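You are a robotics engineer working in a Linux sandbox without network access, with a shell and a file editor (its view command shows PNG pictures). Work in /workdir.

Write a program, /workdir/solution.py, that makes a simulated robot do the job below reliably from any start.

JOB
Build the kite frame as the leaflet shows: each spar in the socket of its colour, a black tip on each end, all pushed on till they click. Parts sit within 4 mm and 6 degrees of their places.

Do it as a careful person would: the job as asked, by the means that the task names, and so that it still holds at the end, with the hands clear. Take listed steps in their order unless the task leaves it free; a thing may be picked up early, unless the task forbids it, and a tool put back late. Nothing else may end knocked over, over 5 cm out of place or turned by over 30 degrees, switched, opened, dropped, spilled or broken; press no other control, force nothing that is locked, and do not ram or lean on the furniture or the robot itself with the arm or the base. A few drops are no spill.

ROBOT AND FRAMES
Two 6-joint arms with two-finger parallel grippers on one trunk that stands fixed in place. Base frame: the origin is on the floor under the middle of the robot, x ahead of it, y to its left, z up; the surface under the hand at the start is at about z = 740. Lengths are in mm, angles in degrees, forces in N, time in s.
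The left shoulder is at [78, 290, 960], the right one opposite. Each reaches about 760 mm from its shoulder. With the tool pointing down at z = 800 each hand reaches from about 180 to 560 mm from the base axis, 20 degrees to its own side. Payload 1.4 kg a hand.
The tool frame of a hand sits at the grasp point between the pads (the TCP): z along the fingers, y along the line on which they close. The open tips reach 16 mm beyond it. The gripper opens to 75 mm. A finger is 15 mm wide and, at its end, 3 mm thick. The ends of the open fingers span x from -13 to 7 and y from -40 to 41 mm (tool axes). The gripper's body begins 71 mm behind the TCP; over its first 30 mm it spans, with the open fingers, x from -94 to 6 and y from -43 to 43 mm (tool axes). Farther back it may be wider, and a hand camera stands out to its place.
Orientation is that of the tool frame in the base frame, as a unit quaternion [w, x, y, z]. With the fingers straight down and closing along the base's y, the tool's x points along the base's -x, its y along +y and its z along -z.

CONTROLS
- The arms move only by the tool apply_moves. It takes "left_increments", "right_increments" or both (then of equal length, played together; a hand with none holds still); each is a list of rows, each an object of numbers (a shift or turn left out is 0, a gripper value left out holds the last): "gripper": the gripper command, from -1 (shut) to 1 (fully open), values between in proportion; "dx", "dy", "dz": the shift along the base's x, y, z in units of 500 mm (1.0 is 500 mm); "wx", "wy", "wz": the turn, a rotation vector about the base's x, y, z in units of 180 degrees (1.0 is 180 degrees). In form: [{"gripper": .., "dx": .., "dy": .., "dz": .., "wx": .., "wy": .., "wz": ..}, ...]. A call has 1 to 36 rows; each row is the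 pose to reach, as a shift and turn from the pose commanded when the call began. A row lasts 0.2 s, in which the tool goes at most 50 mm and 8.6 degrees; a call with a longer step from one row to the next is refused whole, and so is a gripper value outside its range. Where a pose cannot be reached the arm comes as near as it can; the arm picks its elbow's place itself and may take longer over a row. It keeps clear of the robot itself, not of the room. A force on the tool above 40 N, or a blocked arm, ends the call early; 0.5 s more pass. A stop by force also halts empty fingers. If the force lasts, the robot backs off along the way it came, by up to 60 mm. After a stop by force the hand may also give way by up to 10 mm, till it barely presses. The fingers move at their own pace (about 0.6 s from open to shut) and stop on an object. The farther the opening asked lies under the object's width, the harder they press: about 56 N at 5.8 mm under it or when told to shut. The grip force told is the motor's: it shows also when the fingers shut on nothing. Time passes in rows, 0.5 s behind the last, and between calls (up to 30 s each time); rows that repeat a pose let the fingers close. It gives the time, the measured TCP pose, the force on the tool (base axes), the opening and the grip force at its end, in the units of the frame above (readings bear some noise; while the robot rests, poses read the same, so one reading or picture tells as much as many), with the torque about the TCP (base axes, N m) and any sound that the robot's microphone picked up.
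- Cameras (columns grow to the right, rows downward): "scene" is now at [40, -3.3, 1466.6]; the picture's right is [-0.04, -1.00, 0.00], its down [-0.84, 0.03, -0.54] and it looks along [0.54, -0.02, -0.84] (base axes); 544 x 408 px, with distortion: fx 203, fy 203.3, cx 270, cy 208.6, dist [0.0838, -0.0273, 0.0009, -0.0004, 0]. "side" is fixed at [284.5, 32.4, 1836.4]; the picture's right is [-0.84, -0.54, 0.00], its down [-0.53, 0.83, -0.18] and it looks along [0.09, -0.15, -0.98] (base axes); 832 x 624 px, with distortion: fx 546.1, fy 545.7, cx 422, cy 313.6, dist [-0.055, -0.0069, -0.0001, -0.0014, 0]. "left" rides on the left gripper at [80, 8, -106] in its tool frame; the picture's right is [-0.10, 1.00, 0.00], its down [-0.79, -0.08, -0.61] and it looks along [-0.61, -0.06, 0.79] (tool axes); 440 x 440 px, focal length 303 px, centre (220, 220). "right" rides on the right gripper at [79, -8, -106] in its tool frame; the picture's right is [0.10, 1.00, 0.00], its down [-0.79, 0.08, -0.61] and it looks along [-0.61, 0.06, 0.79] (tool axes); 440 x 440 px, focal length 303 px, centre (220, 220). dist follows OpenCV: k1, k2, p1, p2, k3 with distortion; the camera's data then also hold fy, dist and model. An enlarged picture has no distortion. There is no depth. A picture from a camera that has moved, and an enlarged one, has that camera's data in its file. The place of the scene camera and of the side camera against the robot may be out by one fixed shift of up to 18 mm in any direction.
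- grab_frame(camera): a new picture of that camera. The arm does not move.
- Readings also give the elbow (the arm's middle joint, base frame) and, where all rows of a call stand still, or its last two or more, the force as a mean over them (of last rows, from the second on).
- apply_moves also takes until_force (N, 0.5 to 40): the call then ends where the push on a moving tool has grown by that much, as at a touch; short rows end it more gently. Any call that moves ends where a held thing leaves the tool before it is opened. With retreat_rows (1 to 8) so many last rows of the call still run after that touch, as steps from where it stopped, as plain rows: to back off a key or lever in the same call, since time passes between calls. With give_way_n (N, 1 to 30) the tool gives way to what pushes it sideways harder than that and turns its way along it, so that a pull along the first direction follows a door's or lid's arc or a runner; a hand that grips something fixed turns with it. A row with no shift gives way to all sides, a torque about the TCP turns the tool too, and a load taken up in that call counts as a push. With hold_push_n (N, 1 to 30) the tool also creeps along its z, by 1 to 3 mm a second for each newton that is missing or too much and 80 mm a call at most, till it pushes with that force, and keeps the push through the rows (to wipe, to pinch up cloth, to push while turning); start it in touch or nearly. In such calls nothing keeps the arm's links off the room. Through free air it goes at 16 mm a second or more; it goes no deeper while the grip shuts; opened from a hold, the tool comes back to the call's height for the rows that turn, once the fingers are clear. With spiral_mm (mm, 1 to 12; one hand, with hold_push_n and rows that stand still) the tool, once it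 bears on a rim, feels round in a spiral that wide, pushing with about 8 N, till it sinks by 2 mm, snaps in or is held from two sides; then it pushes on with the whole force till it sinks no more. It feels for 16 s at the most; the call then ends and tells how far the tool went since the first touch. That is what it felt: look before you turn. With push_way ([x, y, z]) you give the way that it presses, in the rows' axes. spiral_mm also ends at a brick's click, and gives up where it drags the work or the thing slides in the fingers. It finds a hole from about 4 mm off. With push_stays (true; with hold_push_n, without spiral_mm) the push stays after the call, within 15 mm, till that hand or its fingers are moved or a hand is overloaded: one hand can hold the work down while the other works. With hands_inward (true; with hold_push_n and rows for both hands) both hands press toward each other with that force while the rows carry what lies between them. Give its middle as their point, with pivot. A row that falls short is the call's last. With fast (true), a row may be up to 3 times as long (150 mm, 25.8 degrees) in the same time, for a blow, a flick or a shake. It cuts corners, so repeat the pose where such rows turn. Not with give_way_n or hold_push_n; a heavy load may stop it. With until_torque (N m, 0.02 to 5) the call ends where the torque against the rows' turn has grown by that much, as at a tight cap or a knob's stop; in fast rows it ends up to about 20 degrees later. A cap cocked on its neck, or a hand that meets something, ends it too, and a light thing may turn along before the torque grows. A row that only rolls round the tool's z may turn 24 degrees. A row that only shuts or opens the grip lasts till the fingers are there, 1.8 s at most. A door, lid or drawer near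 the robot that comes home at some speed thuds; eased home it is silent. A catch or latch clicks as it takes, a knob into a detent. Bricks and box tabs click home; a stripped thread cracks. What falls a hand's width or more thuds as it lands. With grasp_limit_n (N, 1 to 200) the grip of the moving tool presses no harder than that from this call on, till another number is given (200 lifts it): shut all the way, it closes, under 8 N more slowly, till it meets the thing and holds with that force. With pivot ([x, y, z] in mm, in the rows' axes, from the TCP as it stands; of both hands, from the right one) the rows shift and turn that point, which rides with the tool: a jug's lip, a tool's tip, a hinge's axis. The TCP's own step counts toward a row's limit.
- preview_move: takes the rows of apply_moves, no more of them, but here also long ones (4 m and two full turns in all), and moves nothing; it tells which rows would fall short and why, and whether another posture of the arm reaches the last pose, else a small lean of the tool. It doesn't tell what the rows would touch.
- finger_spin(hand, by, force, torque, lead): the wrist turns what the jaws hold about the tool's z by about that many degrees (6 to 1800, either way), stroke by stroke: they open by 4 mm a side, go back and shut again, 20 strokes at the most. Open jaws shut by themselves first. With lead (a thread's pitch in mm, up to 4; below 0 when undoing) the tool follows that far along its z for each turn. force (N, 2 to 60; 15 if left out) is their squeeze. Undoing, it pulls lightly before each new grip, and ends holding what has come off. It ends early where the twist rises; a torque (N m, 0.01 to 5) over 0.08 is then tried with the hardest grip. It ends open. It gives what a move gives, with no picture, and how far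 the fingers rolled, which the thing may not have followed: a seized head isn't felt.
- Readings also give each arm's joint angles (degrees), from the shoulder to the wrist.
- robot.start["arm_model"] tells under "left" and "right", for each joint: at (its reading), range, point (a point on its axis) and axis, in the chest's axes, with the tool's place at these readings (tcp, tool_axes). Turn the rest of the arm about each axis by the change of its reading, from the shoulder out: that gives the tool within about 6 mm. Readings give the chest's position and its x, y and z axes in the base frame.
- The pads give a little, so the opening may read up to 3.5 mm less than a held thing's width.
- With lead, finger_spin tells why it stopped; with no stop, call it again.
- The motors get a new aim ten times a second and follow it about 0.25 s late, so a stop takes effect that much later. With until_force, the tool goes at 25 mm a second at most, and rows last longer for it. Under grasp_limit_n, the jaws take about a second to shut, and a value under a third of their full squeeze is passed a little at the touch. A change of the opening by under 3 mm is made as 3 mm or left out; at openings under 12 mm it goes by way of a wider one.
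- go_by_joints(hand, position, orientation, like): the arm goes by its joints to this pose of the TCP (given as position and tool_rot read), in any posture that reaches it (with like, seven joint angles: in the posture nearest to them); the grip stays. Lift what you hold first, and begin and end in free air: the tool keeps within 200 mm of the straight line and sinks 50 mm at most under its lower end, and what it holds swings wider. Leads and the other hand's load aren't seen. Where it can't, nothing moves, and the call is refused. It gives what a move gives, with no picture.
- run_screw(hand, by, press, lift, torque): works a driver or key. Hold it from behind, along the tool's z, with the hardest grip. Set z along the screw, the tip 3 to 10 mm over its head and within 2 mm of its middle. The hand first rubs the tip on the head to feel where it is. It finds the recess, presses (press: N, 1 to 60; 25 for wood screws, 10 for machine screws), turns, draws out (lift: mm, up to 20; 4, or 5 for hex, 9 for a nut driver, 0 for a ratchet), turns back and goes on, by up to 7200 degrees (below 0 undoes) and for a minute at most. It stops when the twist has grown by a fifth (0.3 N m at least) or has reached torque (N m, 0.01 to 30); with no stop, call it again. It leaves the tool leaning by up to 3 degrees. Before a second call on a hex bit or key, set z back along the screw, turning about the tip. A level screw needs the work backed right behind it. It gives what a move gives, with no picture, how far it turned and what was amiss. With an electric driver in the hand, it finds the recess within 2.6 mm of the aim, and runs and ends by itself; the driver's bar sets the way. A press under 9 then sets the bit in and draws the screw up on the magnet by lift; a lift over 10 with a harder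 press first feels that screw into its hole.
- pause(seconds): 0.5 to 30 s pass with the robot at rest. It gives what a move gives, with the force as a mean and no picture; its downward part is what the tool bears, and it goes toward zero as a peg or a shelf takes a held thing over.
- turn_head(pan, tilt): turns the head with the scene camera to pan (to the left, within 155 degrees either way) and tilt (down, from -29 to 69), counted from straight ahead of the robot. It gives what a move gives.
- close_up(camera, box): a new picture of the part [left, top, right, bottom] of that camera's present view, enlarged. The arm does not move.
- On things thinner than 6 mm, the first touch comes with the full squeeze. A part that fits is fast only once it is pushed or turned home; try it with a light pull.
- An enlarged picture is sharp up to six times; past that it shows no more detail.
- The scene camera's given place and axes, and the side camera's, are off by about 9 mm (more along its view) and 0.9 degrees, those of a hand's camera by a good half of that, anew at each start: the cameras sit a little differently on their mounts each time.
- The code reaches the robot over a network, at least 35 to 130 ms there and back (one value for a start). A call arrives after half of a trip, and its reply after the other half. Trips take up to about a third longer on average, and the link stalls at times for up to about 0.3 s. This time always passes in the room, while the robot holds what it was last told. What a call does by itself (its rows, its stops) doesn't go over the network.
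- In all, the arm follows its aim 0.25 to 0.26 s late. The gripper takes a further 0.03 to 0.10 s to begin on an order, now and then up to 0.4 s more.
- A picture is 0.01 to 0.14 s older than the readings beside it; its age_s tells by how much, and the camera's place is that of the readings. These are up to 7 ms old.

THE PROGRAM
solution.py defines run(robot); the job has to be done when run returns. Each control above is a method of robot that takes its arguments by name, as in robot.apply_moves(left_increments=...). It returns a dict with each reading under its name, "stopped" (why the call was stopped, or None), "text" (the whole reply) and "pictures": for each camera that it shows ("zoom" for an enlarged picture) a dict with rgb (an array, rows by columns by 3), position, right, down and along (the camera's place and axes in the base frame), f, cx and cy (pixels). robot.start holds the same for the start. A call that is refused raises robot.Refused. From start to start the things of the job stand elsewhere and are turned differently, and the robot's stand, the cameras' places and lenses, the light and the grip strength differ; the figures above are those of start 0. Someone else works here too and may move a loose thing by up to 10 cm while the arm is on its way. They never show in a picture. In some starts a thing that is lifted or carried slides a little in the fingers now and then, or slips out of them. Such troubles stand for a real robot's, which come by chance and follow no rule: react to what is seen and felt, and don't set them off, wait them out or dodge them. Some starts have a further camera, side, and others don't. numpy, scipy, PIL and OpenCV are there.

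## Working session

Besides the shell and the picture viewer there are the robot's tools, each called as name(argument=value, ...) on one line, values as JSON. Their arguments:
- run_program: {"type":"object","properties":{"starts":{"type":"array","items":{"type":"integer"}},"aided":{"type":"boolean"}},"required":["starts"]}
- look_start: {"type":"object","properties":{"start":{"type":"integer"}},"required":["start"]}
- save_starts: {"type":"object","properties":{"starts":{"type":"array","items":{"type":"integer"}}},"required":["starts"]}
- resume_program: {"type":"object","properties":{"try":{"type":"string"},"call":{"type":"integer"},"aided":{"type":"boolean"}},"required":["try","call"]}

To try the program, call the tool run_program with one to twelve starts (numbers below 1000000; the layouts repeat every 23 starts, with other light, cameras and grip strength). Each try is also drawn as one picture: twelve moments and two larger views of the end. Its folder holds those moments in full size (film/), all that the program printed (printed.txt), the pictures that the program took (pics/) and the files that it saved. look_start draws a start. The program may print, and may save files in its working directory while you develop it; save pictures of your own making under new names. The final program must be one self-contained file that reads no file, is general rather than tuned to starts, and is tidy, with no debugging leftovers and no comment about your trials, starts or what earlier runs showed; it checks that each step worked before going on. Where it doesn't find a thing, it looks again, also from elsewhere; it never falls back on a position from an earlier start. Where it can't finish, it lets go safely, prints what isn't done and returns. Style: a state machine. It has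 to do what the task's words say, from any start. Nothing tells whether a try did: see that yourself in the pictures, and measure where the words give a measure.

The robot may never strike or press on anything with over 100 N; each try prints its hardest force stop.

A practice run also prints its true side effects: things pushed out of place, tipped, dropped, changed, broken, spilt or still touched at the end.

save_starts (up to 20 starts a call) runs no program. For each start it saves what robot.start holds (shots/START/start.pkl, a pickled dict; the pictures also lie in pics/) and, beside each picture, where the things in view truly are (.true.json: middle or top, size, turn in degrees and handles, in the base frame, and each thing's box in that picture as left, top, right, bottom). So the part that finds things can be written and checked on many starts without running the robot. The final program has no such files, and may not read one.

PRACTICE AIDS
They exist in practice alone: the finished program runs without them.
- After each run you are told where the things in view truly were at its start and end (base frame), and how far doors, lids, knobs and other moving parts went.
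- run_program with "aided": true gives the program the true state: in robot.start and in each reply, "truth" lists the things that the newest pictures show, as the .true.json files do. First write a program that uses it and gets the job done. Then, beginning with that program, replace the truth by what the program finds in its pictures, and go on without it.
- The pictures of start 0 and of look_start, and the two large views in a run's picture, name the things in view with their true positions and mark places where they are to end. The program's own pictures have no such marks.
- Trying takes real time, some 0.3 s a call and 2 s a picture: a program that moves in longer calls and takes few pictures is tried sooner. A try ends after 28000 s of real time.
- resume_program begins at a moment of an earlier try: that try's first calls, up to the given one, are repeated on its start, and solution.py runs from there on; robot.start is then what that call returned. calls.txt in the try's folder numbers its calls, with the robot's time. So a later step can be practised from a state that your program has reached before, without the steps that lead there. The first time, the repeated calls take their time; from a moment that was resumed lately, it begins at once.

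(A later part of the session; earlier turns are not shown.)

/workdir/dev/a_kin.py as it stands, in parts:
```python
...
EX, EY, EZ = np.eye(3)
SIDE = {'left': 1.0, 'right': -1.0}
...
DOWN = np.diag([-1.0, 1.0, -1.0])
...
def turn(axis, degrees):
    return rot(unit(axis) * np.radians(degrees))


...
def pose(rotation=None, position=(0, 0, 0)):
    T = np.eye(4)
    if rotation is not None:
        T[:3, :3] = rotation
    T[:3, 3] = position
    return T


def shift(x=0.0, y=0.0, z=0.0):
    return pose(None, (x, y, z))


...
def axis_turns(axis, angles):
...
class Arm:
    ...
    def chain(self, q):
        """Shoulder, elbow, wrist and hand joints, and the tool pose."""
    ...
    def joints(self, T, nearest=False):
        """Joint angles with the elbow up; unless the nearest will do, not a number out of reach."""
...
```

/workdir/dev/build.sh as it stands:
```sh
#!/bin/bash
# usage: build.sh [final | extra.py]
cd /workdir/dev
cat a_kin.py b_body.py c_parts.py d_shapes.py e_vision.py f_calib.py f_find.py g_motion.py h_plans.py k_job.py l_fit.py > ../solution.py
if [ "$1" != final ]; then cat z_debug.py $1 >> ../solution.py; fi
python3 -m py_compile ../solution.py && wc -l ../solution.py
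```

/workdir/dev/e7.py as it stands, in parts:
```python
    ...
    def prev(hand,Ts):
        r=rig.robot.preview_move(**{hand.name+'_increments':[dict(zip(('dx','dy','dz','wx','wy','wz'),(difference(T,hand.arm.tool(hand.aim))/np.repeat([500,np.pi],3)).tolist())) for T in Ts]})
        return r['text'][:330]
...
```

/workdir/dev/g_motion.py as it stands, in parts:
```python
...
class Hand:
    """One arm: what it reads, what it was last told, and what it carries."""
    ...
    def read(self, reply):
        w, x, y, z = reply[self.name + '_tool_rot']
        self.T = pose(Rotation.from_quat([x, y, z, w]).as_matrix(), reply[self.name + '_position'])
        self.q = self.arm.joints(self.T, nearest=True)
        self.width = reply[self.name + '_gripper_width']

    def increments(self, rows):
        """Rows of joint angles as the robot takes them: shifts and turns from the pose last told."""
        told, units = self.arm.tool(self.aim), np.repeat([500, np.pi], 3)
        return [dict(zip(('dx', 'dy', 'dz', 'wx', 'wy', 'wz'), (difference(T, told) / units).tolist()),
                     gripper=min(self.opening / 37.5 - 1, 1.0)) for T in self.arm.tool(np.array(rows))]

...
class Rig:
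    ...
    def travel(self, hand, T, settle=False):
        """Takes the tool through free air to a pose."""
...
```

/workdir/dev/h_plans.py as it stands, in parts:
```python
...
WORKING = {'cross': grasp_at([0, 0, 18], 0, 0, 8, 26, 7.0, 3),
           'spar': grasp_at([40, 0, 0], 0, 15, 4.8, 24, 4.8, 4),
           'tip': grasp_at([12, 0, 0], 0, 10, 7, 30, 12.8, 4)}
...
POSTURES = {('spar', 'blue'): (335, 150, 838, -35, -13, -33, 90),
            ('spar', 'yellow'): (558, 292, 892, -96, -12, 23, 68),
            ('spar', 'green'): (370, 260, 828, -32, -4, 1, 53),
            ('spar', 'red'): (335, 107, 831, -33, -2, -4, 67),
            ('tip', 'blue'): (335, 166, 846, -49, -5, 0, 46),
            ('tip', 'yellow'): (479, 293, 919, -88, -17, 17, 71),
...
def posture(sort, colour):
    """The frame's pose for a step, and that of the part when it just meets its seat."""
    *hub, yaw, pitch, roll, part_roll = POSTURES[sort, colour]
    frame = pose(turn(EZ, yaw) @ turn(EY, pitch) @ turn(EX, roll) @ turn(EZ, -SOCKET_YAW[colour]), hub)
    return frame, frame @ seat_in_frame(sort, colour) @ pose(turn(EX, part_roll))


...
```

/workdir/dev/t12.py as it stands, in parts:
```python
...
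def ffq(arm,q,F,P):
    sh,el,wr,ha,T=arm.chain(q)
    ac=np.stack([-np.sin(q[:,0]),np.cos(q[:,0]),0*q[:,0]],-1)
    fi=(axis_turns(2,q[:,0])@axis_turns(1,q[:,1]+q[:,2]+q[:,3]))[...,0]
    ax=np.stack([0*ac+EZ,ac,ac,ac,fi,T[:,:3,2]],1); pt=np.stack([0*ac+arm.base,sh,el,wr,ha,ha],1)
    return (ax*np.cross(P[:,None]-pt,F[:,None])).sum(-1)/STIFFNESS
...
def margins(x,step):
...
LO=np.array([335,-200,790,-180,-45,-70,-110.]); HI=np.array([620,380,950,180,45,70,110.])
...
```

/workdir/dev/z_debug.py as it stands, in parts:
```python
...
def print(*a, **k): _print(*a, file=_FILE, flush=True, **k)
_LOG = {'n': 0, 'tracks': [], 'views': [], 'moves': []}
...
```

```bash
cd /workdir; export OMP_NUM_THREADS=1 OPENBLAS_NUM_THREADS=1; cat > dev/t19.py <<'E'
__name__='x'
exec(open('/workdir/dev/t12.py').read())
r=np.random.default_rng(0); out=[]
for step in [('spar','blue'),('spar','green'),('spar','red'),('spar','yellow'),('tip','green'),('tip','yellow')]:
    X=np.vstack([np.array(POSTURES[step])+r.normal(size=(1500,7))*[70,90,30,30,14,20,30], r.uniform(LO,HI,(3000,7))]); X=np.clip(X,LO,HI)
    m=margins(X,step); ok=(m['jH']>0)&(m['jI']>-4)&(m['hands']>-8)&(m['room']>-25)&(m['jF']>-6)
    X=X[ok]; print(step,len(X))
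    for x in X[r.permutation(len(X))[:(110 if step[0]=='spar' else 30)]]:
        POSTURES['t',step[1]]=None; P0=POSTURES[step]; POSTURES[step]=tuple(x); F,P=posture(*step); POSTURES[step]=P0
        qH=HL.arm.joints(F@WORKING['cross'].T); qI=HR.arm.joints(P@shift(-16)@WORKING[step[0]].T); u=P[:3,0]; M=P[:3,3]
        out.append(dict(step=step,x=x,qH=qH,qI=qI,fH=ffq(HL.arm,qH[None],u[None],M[None])[0],fI=ffq(HR.arm,qI[None],-u[None],M[None])[0],qB=HR.arm.joints(P@shift(60)@WORKING[step[0]].T,nearest=True)))
pickle.dump(out,open('dev/cands.pkl','wb')); print(len(out))
E
python3 dev/t19.py
cat > dev/e9.py <<'E'
def DEV_MAIN(j):
    rig=j.rig; L,R=j.holder,j.fitter; _LOG['state']='x'
    C=pickle.load(open('/workdir/dev/cands.pkl','rb')); res=[]
    L.opening=R.opening=5
    F,P=posture('spar','green')
    rig.travel(L,shift(z=40)@F@WORKING['cross'].T); rig.travel(R,shift(z=40)@P@shift(160)@WORKING['spar'].T)
    for c in C:
        Fs=np.arange(0,43,1.5)
        rl=list(np.linspace(L.aim,c['qH'],5)[1:])+[c['qH']]*2+[c['qH']+f*c['fH'] for f in Fs]
        rr=[R.aim]*4+list(np.linspace(R.aim,c['qI'],3)[1:])+[c['qI']+f*c['fI'] for f in Fs]
        try: t=rig.robot.preview_move(left_increments=L.increments(rl),right_increments=R.increments(rr))['text']
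        except rig.robot.Refused as e: t='REF '+str(e)
        res.append(dict(c,rl=np.array(rl),rr=np.array(rr),text=t))
        if len(res)<12: print(t)
    pickle.dump(res,open('prev.pkl','wb'))
E
dev/build.sh e9.py
```

```text
('spar', 'blue') 668
('spar', 'green') 336
('spar', 'red') 310
('spar', 'yellow') 160
('tip', 'green') 450
('tip', 'yellow') 217
500
1661 ../solution.py
```

run_program(starts=[0])

```text
start 0: the program ran to its end; ended at 69 s after 502 calls; force stops 0; side effects: none; picture: runs/024_start0/film.png
truly, at the start (base frame, mm): centre cross middle [531.0, 52.0, 757.0], turned 156.0 degrees; yellow spar middle [510.0, -218.0, 759.0], turned -123.0 degrees; spar tip middle [385.0, 340.0, 761.0], turned 12.0 degrees; blue spar middle [536.0, -194.0, 759.0], turned -123.0 degrees; spar tip middle [405.0, -394.0, 761.0], turned 22.0 degrees; red spar middle [554.0, -166.0, 759.0], turned -123.0 degrees; spar tip middle [428.0, 350.0, 761.0], turned 12.0 degrees; green spar middle [499.0, -252.0, 759.0], turned -123.0 degrees; spar tip middle [445.0, -378.0, 761.0], turned 22.0 degrees; tip board middle [406.0, 344.0, 748.0], turned -77.0 degrees; tip board middle [425.0, -387.0, 748.0], turned -68.0 degrees
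truly, at the end (base frame, mm): centre cross middle [531.0, 52.0, 757.0], turned 156.0 degrees; yellow spar middle [510.0, -218.0, 759.0], turned -123.0 degrees; spar tip middle [385.0, 340.0, 761.0], turned 12.0 degrees; blue spar middle [536.0, -194.0, 759.0], turned -123.0 degrees; spar tip middle [405.0, -394.0, 761.0], turned 22.0 degrees; red spar middle [554.0, -166.0, 759.0], turned -123.0 degrees; spar tip middle [428.0, 350.0, 761.0], turned 12.0 degrees; green spar middle [499.0, -252.0, 759.0], turned -123.0 degrees; spar tip middle [445.0, -378.0, 761.0], turned 22.0 degrees; tip board middle [406.0, 344.0, 748.0], turned -77.0 degrees; spar rest middle [520.0, -203.0, 750.0], turned -123.0 degrees; leaflet middle [827.0, -124.0, 873.0], turned -73.0 degrees
0 recoveries; right hand would fall short: row 29, 30, 31, 32, 33, 34, 35 (row 29: the arm would meet the robot's body; short by 3.0 mm and 1.0 degrees; no clear po
```

```bash
cd /workdir; cat runs/024_start0/log.txt | cut -c1-420; python3 - <<'E'
import pickle,re,collections
R=pickle.load(open('/workdir/runs/024_start0/prev.pkl','rb'))
c=collections.Counter()
for r in R:
    c[tuple((m[0],m[2]) for m in re.findall(r'(left|right) hand would fall short.*?\(row (\d+): ([^;]*);',r['text'])) or r['text'][:60]]+=1
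for k,v in c.most_common(): print(v,k)
E
```

```text
right hand would fall short: row 16, 17, 18, 19, 20, 21, 22, 23, 24, 25, 26, 27, 28, 29, 30, 31, 32, 33, 34, 35 (row 16: the arm would meet the robot's body; short by 12.0 mm and 2.0 degrees; no clear posture reaches the last pose from here)
left hand would fall short: row 32, 33, 34, 35 (row 32: joint 5 at its end (1 is at the shoulder); short by 5.0 mm and 2.0 degrees; no clear posture reaches the last pose from here; it does with the tool turned by [15.0, 3.0, -2.0] degrees about the base axes)
right hand would fall short: row 15, 16, 17, 18, 19, 20, 21, 22, 23, 24, 25, 26, 27, 28, 29, 30, 31, 32, 33, 34, 35 (row 15: the arm would meet the robot's body; short by 3.0 mm and 1.0 degrees; no clear posture reaches the last pose from here)
every row is in reach
right hand would fall short: row 19, 20, 21, 22, 23, 24, 25, 26, 27, 28, 29, 30, 31, 32, 33, 34, 35 (row 19: the arm would meet the robot's body; short by 8.0 mm and 2.0 degrees; no clear posture reaches the last pose from here)
left hand would fall short: row 4, 5 (row 4: the arm would meet the other arm; short by 47.0 mm and 17.0 degrees; no clear posture reaches the last pose from here; it does with the tool turned by [9.0, -2.0, 28.0] degrees about the base axes)
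right hand would fall short: row 26, 27, 28, 29, 30, 31, 32, 33, 34, 35 (row 26: the arm would meet the robot's body; short by 10.0 mm and 2.0 degrees; another posture of the arm reaches the last pose)
left hand would fall short: row 32, 33, 34, 35 (row 32: joint 5 at its end (1 is at the shoulder); short by 8.0 mm and 3.0 degrees; no clear posture reaches the last pose from here; it does with the tool turned by [14.0, 1.0, -5.0] degrees about the base axes)
right hand would fall short: row 32, 33, 34, 35 (row 32: the arm would meet the robot's body; short by 9.0 mm and 2.0 degrees; no clear posture reaches the last pose from here)
every row is in reach
every row is in reach
every row is in reach
every row is in reach
right hand would fall short: row 29, 30, 31, 32, 33, 34, 35 (row 29: the arm would meet the robot's body; short by 3.0 mm and 1.0 degrees; no clear posture reaches the last pose from here)
159 every row is in reach
156 (('right', "the arm would meet the robot's body"),)
50 (('left', 'the arm would meet the other arm'), ('right', 'the arm would meet the other arm'))
27 (('left', 'joint 6 at its end (1 is at the shoulder)'),)
19 (('left', 'the arm would meet the other arm'),)
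17 (('right', 'joint 5 at its end (1 is at the shoulder)'),)
17 (('left', 'joint 6 at its end (1 is at the shoulder)'), ('right', "the arm would meet the robot's body"))
15 (('right', 'the arm would meet the other arm'),)
6 (('left', 'the arm would meet the other arm'), ('right', "the arm would meet the robot's body"))
4 (('left', 'joint 5 at its end (1 is at the shoulder)'), ('right', "the arm would meet the robot's body"))
4 (('left', 'the arm would meet the other arm'), ('right', 'joint 5 at its end (1 is at the shoulder)'))
4 (('left', 'joint 4 at its end (1 is at the shoulder)'),)
3 (('left', 'joint 5 at its end (1 is at the shoulder)'),)
3 (('left', 'joint 4 at its end (1 is at the shoulder)'), ('right', 'the arm is stretched'))
2 (('left', "the arm can't take that pose from this posture"),)
2 (('left', 'joint 4 at its end (1 is at the shoulder)'), ('right', "the arm would meet the robot's body"))
2 (('left', 'joint 6 at its end (1 is at the shoulder)'), ('right', 'the arm would meet the other arm'))
2 (('left', 'joint 4 at its end (1 is at the shoulder)'), ('right', 'the arm would meet the other arm'))
1 (('right', 'joint 4 at its end (1 is at the shoulder)'),)
1 (('left', 'joint 4, 6 at its end (1 is at the shoulder)'),)
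1 (('left', "the arm can't take that pose from this posture"), ('right', 'the arm would meet the other arm'))
1 (('left', 'the arm would meet the other arm'), ('right', 'joint 4 at its end (1 is at the shoulder)'))
1 (('left', 'the arm is stretched'), ('right', 'joint 5 at its end (1 is at the shoulder)'))
1 (('left', "the arm can't take that pose from this posture"), ('right', "the arm would meet the robot's body"))
1 (('left', 'joint 4 at its end (1 is at the shoulder)'), ('right', 'joint 6 at its end (1 is at the shoulder)'))
1 (('right', 'the arm is stretched'),)
```

```bash
cd /workdir; export OMP_NUM_THREADS=1 OPENBLAS_NUM_THREADS=1; cat > dev/t20.py <<'E'
exec(open('/workdir/dev/vlib.py').read())
import re
st=pickle.load(open('runs/024_start0/start.pkl','rb')); H={n:Hand(n,st) for n in SIDE}
R=pickle.load(open('runs/024_start0/prev.pkl','rb'))
def first(r):
    return {m[0]:(int(m[1]),m[2],float(m[3])) for m in re.findall(r'(left|right) hand would fall short.*?\(row (\d+): ([^;]*); short by ([\d.]+)',r['text'])}
free=[];hit=[];bodyfree=[];bodyhit=[]
for r in R:
    f=first(r); k=min([v[0] for v in f.values()],default=len(r['rl'])+1)
    for i in range(3,k-1): free.append((r['rl'][i],r['rr'][i]))
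    why=[v[1] for v in f.values() if v[0]==k]
    if any('other arm' in w for w in why) and k>6: hit.append((r['rl'][k-1],r['rr'][k-1],r['rl'][k-2],r['rr'][k-2],[n for n,v in f.items() if v[0]==k]))
    if 'right' in f and 'body' in f['right'][1] and f['right'][0]>6: k=f['right'][0]; bodyhit.append((r['rr'][k-1],r['rr'][k-2]))
    for i in range(5,f.get('right',(37,))[0]-1):
        if i<len(r['rr']): bodyfree.append(r['rr'][i])
print(len(free),len(hit),len(bodyhit))
def pts(n,q):
    sh,el,wr,ha,T=H[n].arm.chain(q); P=lambda v:(T[...,:3,:3]@np.array(v,float))+T[...,:3,3]
    return dict(el=el,fa=(el+wr)/2,wr=wr,ha=ha,g1=P([-44,0,-125]),g2=P([-44,0,-70]),cam=P([80,8*SIDE[n],-106]),tcp=P([0,0,0]))
if __name__=='__main__':
    A=pts('left',np.array([h[0] for h in hit])); B=pts('right',np.array([h[1] for h in hit]))
    FA=pts('left',np.array([h[0] for h in free])); FB=pts('right',np.array([h[1] for h in free]))
    print('least distance in free rows')
    print('     ',list(FB))
    M={}
    for a in FA:
        for b in FB: M[a,b]=np.linalg.norm(FA[a]-FB[b],axis=1).min()
        print(a.ljust(5),[int(M[a,b]) for b in FB])
    for i in range(len(hit)):
        d=sorted((np.linalg.norm(A[a][i]-B[b][i])-M[a,b],a,b) for a in A for b in B if 'tcp' not in (a,b))[:2]
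        print(hit[i][4],[(a,b,int(x+M[a,b]),int(x)) for x,a,b in d])
E
python3 dev/t20.py
```

```text
10698 57 186
least distance in free rows
      ['el', 'fa', 'wr', 'ha', 'g1', 'g2', 'cam', 'tcp']
el    [293, 240, 201, 191, 194, 203, 110, 191]
fa    [251, 228, 186, 167, 158, 162, 133, 181]
wr    [193, 151, 154, 153, 144, 130, 126, 101]
ha    [184, 136, 135, 130, 112, 78, 66, 54]
g1    [170, 139, 114, 109, 100, 67, 25, 44]
g2    [150, 137, 84, 84, 70, 58, 19, 26]
cam   [133, 112, 60, 27, 14, 42, 17, 65]
tcp   [191, 161, 104, 75, 62, 25, 14, 14]
['right'] [('el', 'fa', 301, 61), ('fa', 'wr', 250, 63)]
['left', 'right'] [('cam', 'ha', 84, 57), ('cam', 'g2', 105, 62)]
['left'] [('cam', 'wr', 88, 27), ('cam', 'ha', 56, 29)]
['left'] [('cam', 'ha', 76, 48), ('cam', 'wr', 116, 56)]
['right'] [('cam', 'wr', 112, 52), ('cam', 'ha', 103, 75)]
['left', 'right'] [('cam', 'wr', 60, 0), ('ha', 'wr', 164, 28)]
['left', 'right'] [('cam', 'g2', 82, 40), ('cam', 'g1', 66, 52)]
['right'] [('el', 'g2', 266, 62), ('el', 'g1', 274, 80)]
['left'] [('cam', 'g2', 92, 49), ('cam', 'ha', 89, 62)]
['right'] [('el', 'g1', 204, 10), ('el', 'g2', 216, 12)]
['left'] [('cam', 'wr', 79, 19), ('cam', 'ha', 61, 34)]
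['right'] [('cam', 'wr', 95, 35), ('cam', 'ha', 83, 56)]
['right'] [('cam', 'g2', 58, 15), ('cam', 'g1', 75, 61)]
['left'] [('cam', 'ha', 68, 41), ('cam', 'g2', 89, 46)]
['right'] [('cam', 'g2', 64, 21), ('cam', 'g1', 80, 66)]
['right'] [('el', 'wr', 246, 44), ('fa', 'wr', 239, 52)]
['left', 'right'] [('cam', 'wr', 69, 8), ('cam', 'ha', 67, 39)]
['left', 'right'] [('cam', 'ha', 78, 51), ('cam', 'wr', 123, 63)]
['left', 'right'] [('cam', 'wr', 52, -7), ('cam', 'fa', 142, 29)]
['left'] [('ha', 'fa', 134, -2), ('wr', 'el', 200, 6)]
['left', 'right'] [('g2', 'g1', 70, 0), ('g2', 'ha', 85, 0)]
['right'] [('g2', 'g1', 83, 13), ('g2', 'ha', 99, 14)]
['left'] [('g2', 'ha', 122, 38), ('g2', 'g1', 112, 41)]
['left'] [('g2', 'ha', 128, 43), ('g2', 'wr', 128, 43)]
['left'] [('g2', 'ha', 102, 18), ('g2', 'g1', 88, 18)]
['left'] [('g1', 'wr', 133, 19), ('g2', 'wr', 106, 21)]
['left'] [('g1', 'wr', 132, 18), ('g2', 'wr', 107, 23)]
['left'] [('g2', 'ha', 78, -6), ('g2', 'g1', 64, -5)]
['left'] [('wr', 'fa', 151, 0), ('ha', 'fa', 141, 4)]
['left', 'right'] [('g2', 'ha', 76, -8), ('ha', 'wr', 129, -5)]
['left', 'right'] [('g2', 'ha', 120, 35), ('g2', 'g1', 113, 43)]
['right'] [('g2', 'ha', 132, 47), ('g2', 'g1', 124, 54)]
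['right'] [('el', 'wr', 250, 48), ('fa', 'wr', 245, 58)]
['right'] [('el', 'wr', 228, 26), ('fa', 'wr', 234, 47)]
['left'] [('wr', 'cam', 167, 40), ('wr', 'ha', 200, 46)]
['right'] [('fa', 'g2', 221, 58), ('fa', 'g1', 228, 70)]
['left'] [('wr', 'cam', 164, 38), ('cam', 'g2', 84, 41)]
['left'] [('wr', 'cam', 177, 50), ('cam', 'g2', 97, 54)]
['right'] [('fa', 'wr', 245, 59), ('fa', 'ha', 237, 69)]
['right'] [('el', 'g1', 291, 96), ('el', 'g2', 300, 97)]
['left'] [('wr', 'cam', 176, 49), ('wr', 'ha', 213, 59)]
['right'] [('wr', 'g2', 171, 40), ('g1', 'g2', 109, 42)]
['left'] [('cam', 'g2', 84, 41), ('wr', 'cam', 178, 52)]
['left'] [('cam', 'g2', 83, 41), ('wr', 'cam', 168, 41)]
['left'] [('wr', 'cam', 184, 57), ('cam', 'g2', 101, 58)]
['left'] [('cam', 'g2', 78, 35), ('wr', 'cam', 166, 39)]
['right'] [('fa', 'g2', 184, 22), ('el', 'g2', 226, 22)]
['left'] [('cam', 'g2', 82, 39), ('wr', 'cam', 168, 41)]
['right'] [('fa', 'g2', 166, 3), ('fa', 'g1', 165, 7)]
['left'] [('wr', 'g1', 142, -1), ('wr', 'g2', 128, -1)]
['left'] [('cam', 'g2', 109, 67), ('cam', 'fa', 182, 70)]
['right'] [('cam', 'wr', 99, 38), ('cam', 'ha', 101, 74)]
['right'] [('cam', 'wr', 122, 62), ('cam', 'ha', 95, 68)]
['left'] [('ha', 'ha', 149, 19), ('g1', 'ha', 130, 20)]
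['left'] [('wr', 'cam', 160, 33), ('cam', 'cam', 51, 34)]
['right'] [('fa', 'wr', 246, 59), ('el', 'wr', 275, 73)]
['left', 'right'] [('wr', 'cam', 164, 37), ('g2', 'g2', 107, 49)]
```

```bash
cd /workdir; export OMP_NUM_THREADS=1 OPENBLAS_NUM_THREADS=1; cat > dev/t21.py <<'E'
__name__='x'
exec(open('/workdir/dev/t20.py').read())
qR=R[0]['rr'][0]; qL=2*R[0]['rl'][0]-R[0]['rl'][1]
def near(ql,qr):
    A,B=pts('left',ql),pts('right',qr)
    return [(a,b,int(x)) for x,a,b in sorted((np.linalg.norm(A[a]-B[b]),a,b) for a in A for b in B if 'tcp' not in (a,b))[:2]]
for h in hit: print(h[4],'both',near(h[0],h[1]),'| vs now',near(h[0],qR) if 'left' in h[4] else '',near(qL,h[1]) if 'right' in h[4] else '')
E
python3 dev/t21.py | tr -d "'"
```

```text
10698 57 186
[right] both [(fa, wr, 250), (el, cam, 262)] | vs now  [(cam, ha, 84), (cam, wr, 92)]
[left, right] both [(cam, g1, 80), (cam, ha, 84)] | vs now [(cam, cam, 141), (g2, cam, 172)] [(cam, g1, 142), (cam, g2, 146)]
[left] both [(cam, ha, 56), (cam, g1, 67)] | vs now [(cam, cam, 177), (g2, cam, 200)] 
[left] both [(cam, ha, 76), (cam, g1, 76)] | vs now [(cam, cam, 280), (g2, cam, 308)] 
[right] both [(cam, ha, 103), (cam, g1, 110)] | vs now  [(cam, wr, 146), (cam, ha, 151)]
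[left, right] both [(cam, wr, 60), (cam, ha, 72)] | vs now [(cam, cam, 104), (g2, cam, 122)] [(cam, cam, 133), (cam, g2, 166)]
[left, right] both [(cam, g1, 66), (cam, ha, 81)] | vs now [(cam, cam, 255), (g2, cam, 300)] [(cam, ha, 109), (cam, wr, 119)]
[right] both [(cam, ha, 166), (cam, g1, 182)] | vs now  [(cam, ha, 112), (cam, g1, 112)]
[left] both [(cam, g1, 77), (cam, ha, 89)] | vs now [(cam, cam, 132), (g1, cam, 162)] 
[right] both [(cam, g1, 96), (cam, g2, 101)] | vs now  [(cam, ha, 33), (cam, g1, 39)]
[left] both [(cam, ha, 61), (cam, g1, 75)] | vs now [(g2, cam, 144), (cam, cam, 157)] 
[right] both [(cam, ha, 83), (cam, wr, 95)] | vs now  [(cam, g2, 175), (cam, g1, 180)]
[right] both [(cam, g2, 58), (cam, g1, 75)] | vs now  [(cam, ha, 122), (cam, g1, 123)]
[left] both [(cam, g1, 62), (cam, ha, 68)] | vs now [(g2, cam, 58), (g1, cam, 86)] 
[right] both [(cam, g2, 64), (cam, g1, 80)] | vs now  [(cam, g2, 67), (cam, g1, 88)]
[right] both [(cam, ha, 131), (cam, g1, 141)] | vs now  [(cam, ha, 63), (cam, g1, 86)]
[left, right] both [(cam, ha, 67), (cam, wr, 69)] | vs now [(cam, cam, 104), (g2, cam, 159)] [(cam, cam, 127), (cam, g2, 155)]
[left, right] both [(cam, g1, 78), (cam, ha, 78)] | vs now [(cam, cam, 167), (g2, cam, 168)] [(cam, cam, 129), (cam, g2, 152)]
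[left, right] both [(cam, wr, 52), (cam, ha, 82)] | vs now [(cam, cam, 134), (g2, cam, 190)] [(cam, g2, 131), (cam, cam, 140)]
[left] both [(g2, g1, 87), (g2, g2, 90)] | vs now [(g2, cam, 99), (g1, cam, 136)] 
[left, right] both [(g2, g1, 70), (g2, g2, 84)] | vs now [(g2, cam, 65), (g1, cam, 98)] [(cam, cam, 152), (cam, g2, 187)]
[right] both [(g2, g1, 83), (g2, g2, 91)] | vs now  [(cam, g2, 107), (cam, g1, 109)]
[left] both [(g2, g1, 112), (g2, g2, 120)] | vs now [(g2, cam, 155), (cam, cam, 184)] 
[left] both [(g2, g1, 117), (g2, g2, 124)] | vs now [(cam, cam, 56), (g1, cam, 77)] 
[left] both [(g2, g1, 88), (g2, g2, 98)] | vs now [(g2, cam, 82), (cam, cam, 128)] 
[left] both [(g2, wr, 106), (g2, g1, 106)] | vs now [(g2, cam, 115), (g1, cam, 165)] 
[left] both [(g2, g1, 94), (g2, g2, 101)] | vs now [(g2, cam, 36), (g1, cam, 69)] 
[left] both [(g2, g1, 64), (g2, ha, 78)] | vs now [(g2, cam, 110), (g1, cam, 156)] 
[left] both [(g2, cam, 68), (g1, cam, 101)] | vs now [(g2, cam, 120), (g1, cam, 139)] 
[left, right] both [(g2, g1, 68), (g2, ha, 76)] | vs now [(g2, cam, 103), (g1, cam, 158)] [(cam, cam, 161), (cam, g2, 173)]
[left, right] both [(g2, g1, 113), (g2, ha, 120)] | vs now [(g2, cam, 177), (g1, cam, 224)] [(cam, g1, 115), (cam, cam, 123)]
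[right] both [(g2, g1, 124), (g2, ha, 132)] | vs now  [(cam, cam, 197), (cam, g2, 199)]
[right] both [(g2, g2, 175), (g2, g1, 182)] | vs now  [(cam, g1, 66), (cam, ha, 78)]
[right] both [(g2, g2, 174), (g2, g1, 182)] | vs now  [(cam, ha, 102), (cam, g1, 105)]
[left] both [(cam, g1, 88), (cam, g2, 94)] | vs now [(cam, cam, 153), (cam, g2, 213)] 
[right] both [(g1, g2, 176), (g2, g2, 178)] | vs now  [(cam, g1, 69), (cam, ha, 72)]
[left] both [(cam, g1, 74), (cam, g2, 84)] | vs now [(cam, cam, 100), (cam, wr, 142)] 
[left] both [(cam, g1, 90), (cam, g2, 97)] | vs now [(cam, cam, 81), (cam, g1, 149)] 
[right] both [(g1, g2, 206), (g1, g1, 208)] | vs now  [(cam, wr, 108), (cam, ha, 118)]
[right] both [(g2, g2, 160), (g1, g2, 197)] | vs now  [(cam, g1, 114), (cam, ha, 115)]
[left] both [(cam, g1, 96), (cam, g2, 103)] | vs now [(cam, cam, 257), (g2, cam, 307)] 
[right] both [(g1, g2, 109), (g2, g2, 114)] | vs now  [(cam, g2, 86), (cam, g1, 89)]
[left] both [(cam, g1, 76), (cam, g2, 84)] | vs now [(cam, cam, 122), (cam, g2, 150)] 
[left] both [(cam, g1, 72), (cam, g2, 83)] | vs now [(cam, cam, 140), (cam, g2, 226)] 
[left] both [(cam, g1, 93), (cam, g2, 101)] | vs now [(cam, cam, 202), (g2, cam, 276)] 
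[left] both [(cam, g1, 66), (cam, g2, 78)] | vs now [(cam, cam, 86), (cam, g1, 159)] 
[right] both [(ha, g2, 180), (g1, g2, 181)] | vs now  [(cam, ha, 114), (cam, g1, 121)]
[left] both [(cam, g1, 67), (cam, g2, 82)] | vs now [(cam, g2, 104), (cam, cam, 112)] 
[right] both [(el, cam, 127), (g1, g2, 150)] | vs now  [(cam, ha, 79), (cam, g1, 81)]
[left] both [(ha, g2, 79), (g1, g2, 85)] | vs now [(g2, cam, 113), (cam, cam, 132)] 
[left] both [(cam, g1, 95), (cam, ha, 103)] | vs now [(cam, cam, 153), (g2, cam, 181)] 
[right] both [(cam, wr, 99), (cam, ha, 101)] | vs now  [(cam, cam, 184), (cam, g2, 192)]
[right] both [(cam, g1, 94), (cam, ha, 95)] | vs now  [(cam, g1, 125), (cam, cam, 132)]
[left] both [(cam, g1, 39), (cam, ha, 53)] | vs now [(cam, cam, 53), (g2, g2, 115)] 
[left] both [(cam, cam, 51), (cam, g1, 74)] | vs now [(cam, cam, 145), (g2, cam, 176)] 
[right] both [(g2, g2, 187), (g2, g1, 190)] | vs now  [(cam, g1, 76), (cam, g2, 84)]
[left, right] both [(cam, g1, 102), (g2, g2, 107)] | vs now [(cam, cam, 136), (g2, cam, 137)] [(cam, cam, 73), (g2, cam, 152)]
```

```bash
cd /workdir; export OMP_NUM_THREADS=1 OPENBLAS_NUM_THREADS=1; cat >> dev/t21.py <<'E'
print('----')
out=[]
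for r in R:
    f=first(r); k=min([v[0] for v in f.values()],default=len(r['rl'])+1)
    if k<7: continue
    A,B=pts('left',r['rl'][5:k-1]),pts('right',r['rr'][5:k-1])
    d=np.linalg.norm(A['cam']-B['ha'],axis=1)
    out.append((d.min(),d.argmin()+6,k,r['step'],{n:(v[0],v[1][-12:]) for n,v in f.items()}, d[0]))
for o in sorted(out,key=lambda o:o[0])[:40]: print('%.0f'%o[0],o[1:5],'%.0f'%o[5])
print([ (first(r)) for r in R if 'other arm' in r['text'] and 'left' not in first(r)][:20])
E
python3 dev/t21.py | tr -d "'" | sed -n '/----/,$p' | cut -c1-1200
```

```text
----
27 (np.int64(35), 36, (tip, green), {}) 260
52 (np.int64(16), 36, (spar, green), {}) 158
58 (np.int64(14), 15, (spar, green), {left: (15, he other arm), right: (16, he other arm)}) 155
65 (np.int64(23), 24, (tip, green), {left: (24, he other arm)}) 259
66 (np.int64(28), 36, (tip, green), {}) 259
69 (np.int64(14), 15, (spar, green), {left: (15, he other arm), right: (16, he other arm)}) 155
72 (np.int64(19), 20, (spar, green), {left: (20, he other arm), right: (21, he other arm)}) 156
74 (np.int64(13), 14, (spar, green), {left: (14, he other arm), right: (14, he other arm)}) 156
76 (np.int64(16), 36, (spar, green), {}) 159
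76 (np.int64(16), 18, (spar, green), {left: (19, he other arm), right: (18, he other arm)}) 157
77 (np.int64(17), 18, (spar, green), {left: (18, he other arm), right: (19, he other arm)}) 157
78 (np.int64(19), 20, (spar, green), {left: (20, he other arm), right: (20, he other arm)}) 156
80 (np.int64(18), 36, (spar, green), {}) 161
82 (np.int64(16), 17, (spar, green), {left: (17, he other arm), right: (17, he other arm)}) 160
82 (np.int64(13), 14, (spar, green), {left: (14, he other arm), right: (14, he other arm)}) 155
82 (np.int64(18), 36, (spar, green), {}) 158
83 (np.int64(15), 24, (spar, green), {right: (24, "robots body")}) 159
83 (np.int64(16), 17, (spar, green), {left: (17, he other arm), right: (17, he other arm)}) 158
85 (np.int64(17), 36, (spar, green), {}) 163
86 (np.int64(19), 36, (spar, green), {}) 164
86 (np.int64(13), 14, (spar, green), {left: (14, he other arm), right: (14, he other arm)}) 159
90 (np.int64(8), 9, (spar, yellow), {left: (9, he other arm), right: (10, he other arm)}) 97
91 (np.int64(18), 31, (spar, green), {right: (31, "robots body")}) 160
91 (np.int64(8), 9, (spar, yellow), {left: (9, he other arm), right: (19, he other arm)}) 99
91 (np.int64(14), 33, (spar, green), {right: (33, "robots body")}) 165
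92 (np.int64(18), 36, (spar, green), {}) 167
93 (np.int64(9), 10, (spar, yellow), {left: (10, he other arm), right: (11, he other arm)}) 102
93 (np.int64(16), 32, (spar, green), {right: (32, "robots body")}) 161
94 (np.int64(14), 27, (spar, green), {right: (27, "robots body")}) 163
95 (np.int64(9), 10, (spar, yellow), {left: (10, he other arm)}) 104
95 (np.int64(23), 24, (tip, green), {left: (25, he other arm), right: (24, he other arm)}) 258
96 (np.int64(20), 29, (spar, green), {right: (29, he other arm)}) 165
97 (np.int64(30), 34, (tip, green), {right: (34, he other arm)}) 258
98 (np.int64(16), 28, (spar, green), {right: (28, "robots body")}) 166
98 (np.int64(15), 17, (spar, green), {right: (17, he other arm)}) 166
98 (np.int64(13), 14, (spar, green), {left: (14, he other arm), right: (15, he other arm)}) 166
98 (np.int64(15), 36, (spar, green), {}) 166
99 (np.int64(10), 33, (spar, yellow), {left: (33, he shoulder))}) 103
99 (np.int64(30), 36, (tip, yellow), {}) 155
100 (np.int64(13), 35, (spar, green), {right: (35, "robots body")}) 165
[{right: (35, the arm would meet the other arm, 7.0)}, {right: (17, the arm would meet the other arm, 9.0)}, {right: (33, the arm would meet the other arm, 5.0)}, {right: (22, the arm would meet the other arm, 4.0)}, {right: (25, the arm would meet the other arm, 8.0)}, {right: (29, the arm would meet the other arm, 8.0)}, {right: (29, the arm would meet the other arm, 4.0)}, {right: (27, the arm would meet the other arm, 7.0)}, {right: (5, the arm would meet the other arm, 11.0)}, {right: (32, the arm would meet the other arm, 4.0)}, {right: (21, the arm would meet the other arm, 6.0)}, {right: (27, the arm would meet the other arm, 6.0)}, {right: (35, the arm would meet the other arm, 13.0)}, {right: (28, the arm would meet the other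 arm, 10.0)}, {right: (34, the arm would meet the other arm, 6.0)}]
```

```bash
cd /workdir; export OMP_NUM_THREADS=1 OPENBLAS_NUM_THREADS=1; cat > dev/t19.py <<'E'
__name__='x'
exec(open('/workdir/dev/t12.py').read())
r=np.random.default_rng(0); out=[]
for step,n in [(('spar','blue'),150),(('spar','green'),600),(('spar','red'),600),(('spar','yellow'),250),(('tip','green'),50),(('tip','yellow'),100)]:
    X=np.vstack([np.array(POSTURES[step])+r.normal(size=(n*5,7))*[70,90,30,30,14,20,30], r.uniform(LO,HI,(n*8,7))]); X=np.clip(X,LO,HI)
    m=[margins(x,step) for x in np.array_split(X,len(X)//1000+1)]; m={k:np.concatenate([a[k] for a in m]) for k in m[0]}
    ok=(m['jH']>0)&(m['jI']>-4)&(m['hands']>-20)&(m['room']>-25)&(m['jF']>-6)
    X=X[ok]; print(step,len(X))
    for x in X[r.permutation(len(X))[:n]]:
        P0=POSTURES[step]; POSTURES[step]=tuple(x); F,P=posture(*step); POSTURES[step]=P0
        qH=HL.arm.joints(F@WORKING['cross'].T); qI=HR.arm.joints(P@shift(-16)@WORKING[step[0]].T); u=P[:3,0]; M=P[:3,3]
        qB=HR.arm.joints(P@shift(40)@WORKING[step[0]].T,nearest=True); a,b=[(1,1),(1,1),(1,0),(0,1)][r.integers(4)]
        out.append(dict(step=step,x=x,qH=qH,qI=qI,fH=a*ffq(HL.arm,qH[None],u[None],M[None])[0],fI=b*ffq(HR.arm,qI[None],-u[None],M[None])[0],qB=qB))
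pickle.dump(out,open('dev/cands.pkl','wb')); print(len(out))
E
python3 dev/t19.py
cat > dev/e9.py <<'E'
def DEV_MAIN(j):
    rig=j.rig; L,R=j.holder,j.fitter; _LOG['state']='x'
    C=pickle.load(open('/workdir/dev/cands.pkl','rb')); res=[]
    L.opening=R.opening=5
    rig.travel(L,pose(turn(EZ,55)@DOWN,(200,540,960))); rig.travel(R,pose(turn(EZ,-55)@DOWN,(200,-540,960)))
    for c in C:
        Fs=np.arange(0,36,1.2)
        rl=list(np.linspace(L.aim,c['qH'],4)[1:])+[c['qH']]*3+[c['qH']+f*c['fH'] for f in Fs]
        rr=list(np.linspace(R.aim,c['qB'],6)[1:])+[c['qI']]+[c['qI']+f*c['fI'] for f in Fs]
        try: t=rig.robot.preview_move(left_increments=L.increments(rl),right_increments=R.increments(rr))['text']
        except rig.robot.Refused as e: t='REF '+str(e)
        res.append(dict(c,rl=np.array(rl),rr=np.array(rr),text=t,now=(L.aim,R.aim)))
    pickle.dump(res,open('prev.pkl','wb'))
E
dev/build.sh e9.py
```

```text
('spar', 'blue') 354
('spar', 'green') 839
('spar', 'red') 716
('spar', 'yellow') 147
('tip', 'green') 71
('tip', 'yellow') 67
1614
1659 ../solution.py
```

run_program(starts=[0])

```text
start 0: the program ran to its end; ended at 0 s after 0 calls; force stops 0; side effects: none; picture: runs/025_start0/film.png
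truly, at the start (base frame, mm): centre cross middle [531.0, 52.0, 757.0], turned 156.0 degrees; yellow spar middle [510.0, -218.0, 759.0], turned -123.0 degrees; spar tip middle [385.0, 340.0, 761.0], turned 12.0 degrees; blue spar middle [536.0, -194.0, 759.0], turned -123.0 degrees; spar tip middle [405.0, -394.0, 761.0], turned 22.0 degrees; red spar middle [554.0, -166.0, 759.0], turned -123.0 degrees; spar tip middle [428.0, 350.0, 761.0], turned 12.0 degrees; green spar middle [499.0, -252.0, 759.0], turned -123.0 degrees; spar tip middle [445.0, -378.0, 761.0], turned 22.0 degrees; tip board middle [406.0, 344.0, 748.0], turned -77.0 degrees; tip board middle [425.0, -387.0, 748.0], turned -68.0 degrees
truly, at the end (base frame, mm): centre cross middle [531.0, 52.0, 757.0], turned 156.0 degrees; yellow spar middle [510.0, -218.0, 759.0], turned -123.0 degrees; spar tip middle [385.0, 340.0, 761.0], turned 12.0 degrees; blue spar middle [536.0, -194.0, 759.0], turned -123.0 degrees; spar tip middle [405.0, -394.0, 761.0], turned 22.0 degrees; red spar middle [554.0, -166.0, 759.0], turned -123.0 degrees; spar tip middle [428.0, 350.0, 761.0], turned 12.0 degrees; green spar middle [499.0, -252.0, 759.0], turned -123.0 degrees; spar tip middle [445.0, -378.0, 761.0], turned 22.0 degrees; tip board middle [406.0, 344.0, 748.0], turned -77.0 degrees; tip board middle [425.0, -387.0, 748.0], turned -68.0 degrees
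0 recoveries;
```

```bash
cd /workdir; cat runs/025_start0/log.txt | tail -5; sed -i 's/turn(EZ,55)@DOWN,(200,540,960)/turn(EZ,45)@DOWN,(250,470,960)/; s/turn(EZ,-55)@DOWN,(200,-540,960)/turn(EZ,-45)@DOWN,(250,-470,960)/' dev/e9.py; dev/build.sh e9.py
```

```text
    ~~~~~~~~~~^^^^^^^^^^^^^^^^^^^^^^^^^^^^^^^^^^^^^^^^
  File "solution.py", line 915, in travel
    raise Trouble('there is no clear way')
<run_path>.Trouble: there is no clear way

1659 ../solution.py
```

run_program(starts=[0])

```text
start 0: the program ran to its end; ended at 206 s after 1616 calls; force stops 0; side effects: none; picture: runs/026_start0/film.png
truly, at the start (base frame, mm): centre cross middle [531.0, 52.0, 757.0], turned 156.0 degrees; yellow spar middle [510.0, -218.0, 759.0], turned -123.0 degrees; spar tip middle [385.0, 340.0, 761.0], turned 12.0 degrees; blue spar middle [536.0, -194.0, 759.0], turned -123.0 degrees; spar tip middle [405.0, -394.0, 761.0], turned 22.0 degrees; red spar middle [554.0, -166.0, 759.0], turned -123.0 degrees; spar tip middle [428.0, 350.0, 761.0], turned 12.0 degrees; green spar middle [499.0, -252.0, 759.0], turned -123.0 degrees; spar tip middle [445.0, -378.0, 761.0], turned 22.0 degrees; tip board middle [406.0, 344.0, 748.0], turned -77.0 degrees; tip board middle [425.0, -387.0, 748.0], turned -68.0 degrees
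truly, at the end (base frame, mm): centre cross middle [531.0, 52.0, 757.0], turned 156.0 degrees; yellow spar middle [510.0, -218.0, 759.0], turned -123.0 degrees; spar tip middle [385.0, 340.0, 761.0], turned 12.0 degrees; blue spar middle [536.0, -194.0, 759.0], turned -123.0 degrees; spar tip middle [405.0, -394.0, 761.0], turned 22.0 degrees; red spar middle [554.0, -166.0, 759.0], turned -123.0 degrees; spar tip middle [428.0, 350.0, 761.0], turned 12.0 degrees; green spar middle [499.0, -252.0, 759.0], turned -123.0 degrees; spar tip middle [445.0, -378.0, 761.0], turned 22.0 degrees; tip board middle [406.0, 344.0, 748.0], turned -77.0 degrees; tip board middle [425.0, -387.0, 748.0], turned -68.0 degrees; spar rest middle [520.0, -203.0, 750.0], turned -123.0 degrees
0 recoveries;
```

```bash
cd /workdir; export OMP_NUM_THREADS=1 OPENBLAS_NUM_THREADS=1; cat > dev/t22.py <<'E'
exec(open('/workdir/dev/vlib.py').read())
import re,collections
from scipy.optimize import minimize
st=pickle.load(open('runs/026_start0/start.pkl','rb')); H={n:Hand(n,st) for n in SIDE}
R=pickle.load(open('runs/026_start0/prev.pkl','rb'))
def first(r):
    return {m[0]:(int(m[1]),m[2],float(m[3])) for m in re.findall(r'(left|right) hand would fall short.*?\(row (\d+): ([^;]*); short by ([\d.]+)',r['text'])}
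free=[];hit=[];c=collections.Counter()
for r in R:
    if r['text'].startswith('REF'): c['ref']+=1; continue
    f=first(r); k=min([v[0] for v in f.values()],default=len(r['rl'])+1)
    for i in range(6,k-1): free.append((r['rl'][i],r['rr'][i]))
    why=[v[1] for v in f.values() if v[0]==k]; c[k>7,tuple(w[-14:] for w in why)]+=1
    if any('other arm' in w for w in why) and k>7: hit.append((r['rl'][k-1],r['rr'][k-1],r['rl'][k-2],r['rr'][k-2],[n for n,v in f.items() if v[0]==k],r))
def frames(n,q):
    sh,el,wr,ha,T=H[n].arm.chain(q); F=np.zeros(q.shape[:-1]+(4,4,4)); F[...,3,3]=1
    F[...,0,:,:]=T
    R4=axis_turns(2,q[...,0])@axis_turns(1,q[...,1]+q[...,2]+q[...,3])
    F[...,1,:3,:3]=R4@axis_turns(0,q[...,4]); F[...,1,:3,3]=ha
    F[...,2,:3,:3]=R4; F[...,2,:3,3]=wr
    F[...,3,:3,:3]=axis_turns(2,q[...,0])@axis_turns(1,q[...,1]+q[...,2]); F[...,3,:3,3]=wr
    return F
if __name__=='__main__':
    print(c); print(len(free),len(hit))
    def pts(n,q):
        sh,el,wr,ha,T=H[n].arm.chain(q); P=lambda v:(T[...,:3,:3]@np.array(v,float))+T[...,:3,3]
        return dict(el=el,fa=(el+wr)/2,wr=wr,ha=ha,g1=P([-44,0,-125]),g2=P([-44,0,-70]),cam=P([80,8*SIDE[n],-106]),tcp=P([0,0,0]))
    FA=pts('left',np.array([h[0] for h in free])); FB=pts('right',np.array([h[1] for h in free]))
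    print('     ',list(FB))
    for a in FA: print(a.ljust(5),[int(np.linalg.norm(FA[a]-FB[b],axis=1).min()) for b in FB])
    A=pts('left',np.array([h[0] for h in hit])); B=pts('right',np.array([h[1] for h in hit]))
    for i in range(0,len(hit),max(1,len(hit)//50)):
        print(hit[i][4],hit[i][5]['step'][1],[int(abs(hit[i][5][k]).sum()>0) for k in ('fH','fI')],[(a,b,int(x)) for x,a,b in sorted((np.linalg.norm(A[a][i]-B[b][i]),a,b) for a in A for b in B if 'tcp' not in (a,b))[:3]])
E
python3 dev/t22.py | tr -d "'"
```

```text
Counter({(True, ()): 775, (True, ( the other arm,)): 402, (True, ("e robots body",)): 189, (False, ( the shoulder),)): 98, (True, ( the shoulder),)): 92, (False, ( the other arm,)): 18, (True, (m this posture,)): 17, (True, ( the other arm,  the other arm)): 9, (True, (m is stretched,)): 3, (False, (m is stretched,)): 3, (False, (m this posture,)): 3, (False, ( the other arm,  the other arm)): 3, (True, ( the shoulder), "e robots body")): 1, (False, ("e robots body",)): 1})
34952 411
      [el, fa, wr, ha, g1, g2, cam, tcp]
el    [296, 233, 190, 176, 174, 186, 108, 193]
fa    [245, 159, 129, 155, 157, 159, 109, 162]
wr    [171, 121, 112, 117, 131, 132, 61, 142]
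ha    [147, 97, 63, 109, 106, 90, 62, 86]
g1    [162, 109, 45, 84, 91, 76, 40, 49]
g2    [194, 132, 29, 47, 52, 37, 32, 33]
cam   [170, 91, 13, 10, 6, 15, 3, 39]
tcp   [249, 161, 108, 58, 24, 22, 69, 7]
[right] blue [1, 1] [(g2, g1, 118), (g2, ha, 124), (g2, g2, 131)]
[left] blue [1, 0] [(g2, ha, 84), (g2, g1, 91), (g1, fa, 109)]
[left] green [1, 0] [(cam, ha, 79), (cam, g1, 91), (cam, wr, 97)]
[left, right] green [1, 1] [(cam, wr, 64), (cam, ha, 79), (cam, g1, 96)]
[right] green [0, 1] [(cam, wr, 62), (cam, g1, 91), (cam, ha, 94)]
[left] green [1, 0] [(cam, cam, 74), (cam, ha, 80), (cam, g1, 89)]
[right] green [1, 1] [(cam, ha, 39), (cam, g1, 61), (cam, wr, 68)]
[right] green [0, 1] [(cam, g1, 84), (cam, ha, 96), (cam, g2, 97)]
[right] green [0, 1] [(cam, g1, 23), (cam, g2, 51), (cam, ha, 54)]
[right] green [0, 1] [(cam, g1, 44), (cam, g2, 62), (cam, ha, 66)]
[left] green [1, 1] [(cam, wr, 68), (cam, cam, 73), (cam, g1, 101)]
[left] green [1, 1] [(cam, cam, 66), (cam, g1, 67), (cam, ha, 76)]
[left] green [1, 1] [(cam, ha, 52), (cam, g1, 53), (cam, wr, 79)]
[left] green [1, 1] [(cam, g1, 90), (cam, ha, 98), (cam, g2, 106)]
[right] green [0, 1] [(cam, cam, 33), (g2, g2, 99), (g1, cam, 107)]
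[right] green [0, 1] [(cam, wr, 69), (cam, cam, 70), (cam, ha, 72)]
[left] green [1, 1] [(cam, g1, 66), (cam, g2, 80), (cam, ha, 81)]
[right] green [0, 1] [(cam, g1, 66), (cam, ha, 70), (cam, wr, 75)]
[right] green [0, 1] [(cam, g1, 21), (cam, g2, 34), (cam, ha, 62)]
[right] green [0, 1] [(cam, g2, 39), (cam, g1, 93), (cam, ha, 134)]
[left] green [1, 1] [(cam, ha, 84), (cam, g1, 88), (cam, wr, 115)]
[left] green [1, 1] [(cam, g1, 68), (cam, ha, 71), (cam, g2, 96)]
[left] green [1, 1] [(cam, g1, 74), (cam, ha, 75), (cam, wr, 75)]
[left] green [1, 0] [(cam, ha, 68), (cam, wr, 68), (cam, g1, 83)]
[left] green [1, 0] [(cam, wr, 61), (cam, ha, 87), (cam, cam, 94)]
[left] red [1, 1] [(g2, g1, 77), (g2, ha, 83), (g2, g2, 100)]
[left] red [1, 1] [(g2, g1, 94), (g2, g2, 95), (g2, ha, 113)]
[left] red [1, 0] [(g2, g1, 78), (g2, ha, 88), (g2, cam, 96)]
[left] red [1, 1] [(g2, g1, 68), (g2, g2, 81), (g2, ha, 84)]
[left] red [1, 0] [(g2, g1, 85), (g2, ha, 91), (g2, g2, 105)]
[right] red [0, 1] [(g2, g1, 89), (g2, g2, 94), (g2, ha, 105)]
[left] red [1, 0] [(g2, ha, 77), (g2, g1, 78), (g2, g2, 108)]
[right] red [0, 1] [(g2, cam, 58), (g1, cam, 77), (g2, g2, 104)]
[left] red [1, 1] [(g2, g1, 75), (g2, ha, 86), (g2, g2, 92)]
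[left] red [1, 0] [(g2, wr, 114), (g2, ha, 124), (g2, g1, 128)]
[left] red [1, 1] [(g2, g1, 85), (g2, g2, 92), (g2, ha, 101)]
[left] red [1, 0] [(g2, ha, 102), (g2, wr, 105), (g2, g1, 106)]
[left] red [1, 0] [(g2, g1, 96), (g2, ha, 102), (g2, g2, 114)]
[right] red [0, 1] [(g2, cam, 84), (g2, g2, 117), (g1, cam, 118)]
[right] red [0, 1] [(g2, g1, 80), (g2, g2, 88), (g2, ha, 96)]
[left] red [1, 0] [(g2, cam, 46), (g1, cam, 75), (g2, g2, 108)]
[left] red [1, 1] [(g2, g1, 70), (g2, ha, 79), (g2, g2, 92)]
[right] red [0, 1] [(g2, g2, 72), (g2, g1, 72), (g2, ha, 96)]
[left] red [1, 1] [(g2, cam, 68), (g1, cam, 91), (g2, g2, 92)]
[right] red [1, 1] [(g2, wr, 103), (g2, g1, 137), (g2, ha, 137)]
[right] red [0, 1] [(g1, cam, 42), (g2, cam, 44), (ha, cam, 75)]
[left] red [1, 1] [(g2, g1, 84), (g2, g2, 84), (g2, ha, 105)]
[left] red [1, 1] [(g2, cam, 84), (g2, g2, 84), (g2, g1, 91)]
[left] yellow [1, 0] [(cam, g1, 71), (cam, ha, 81), (g2, cam, 82)]
[left] yellow [1, 0] [(g2, cam, 105), (cam, g1, 105), (cam, ha, 109)]
[left] yellow [1, 0] [(cam, g1, 66), (cam, ha, 77), (g2, cam, 77)]
[left] green [1, 1] [(cam, cam, 56), (g1, cam, 84), (g2, cam, 88)]
```

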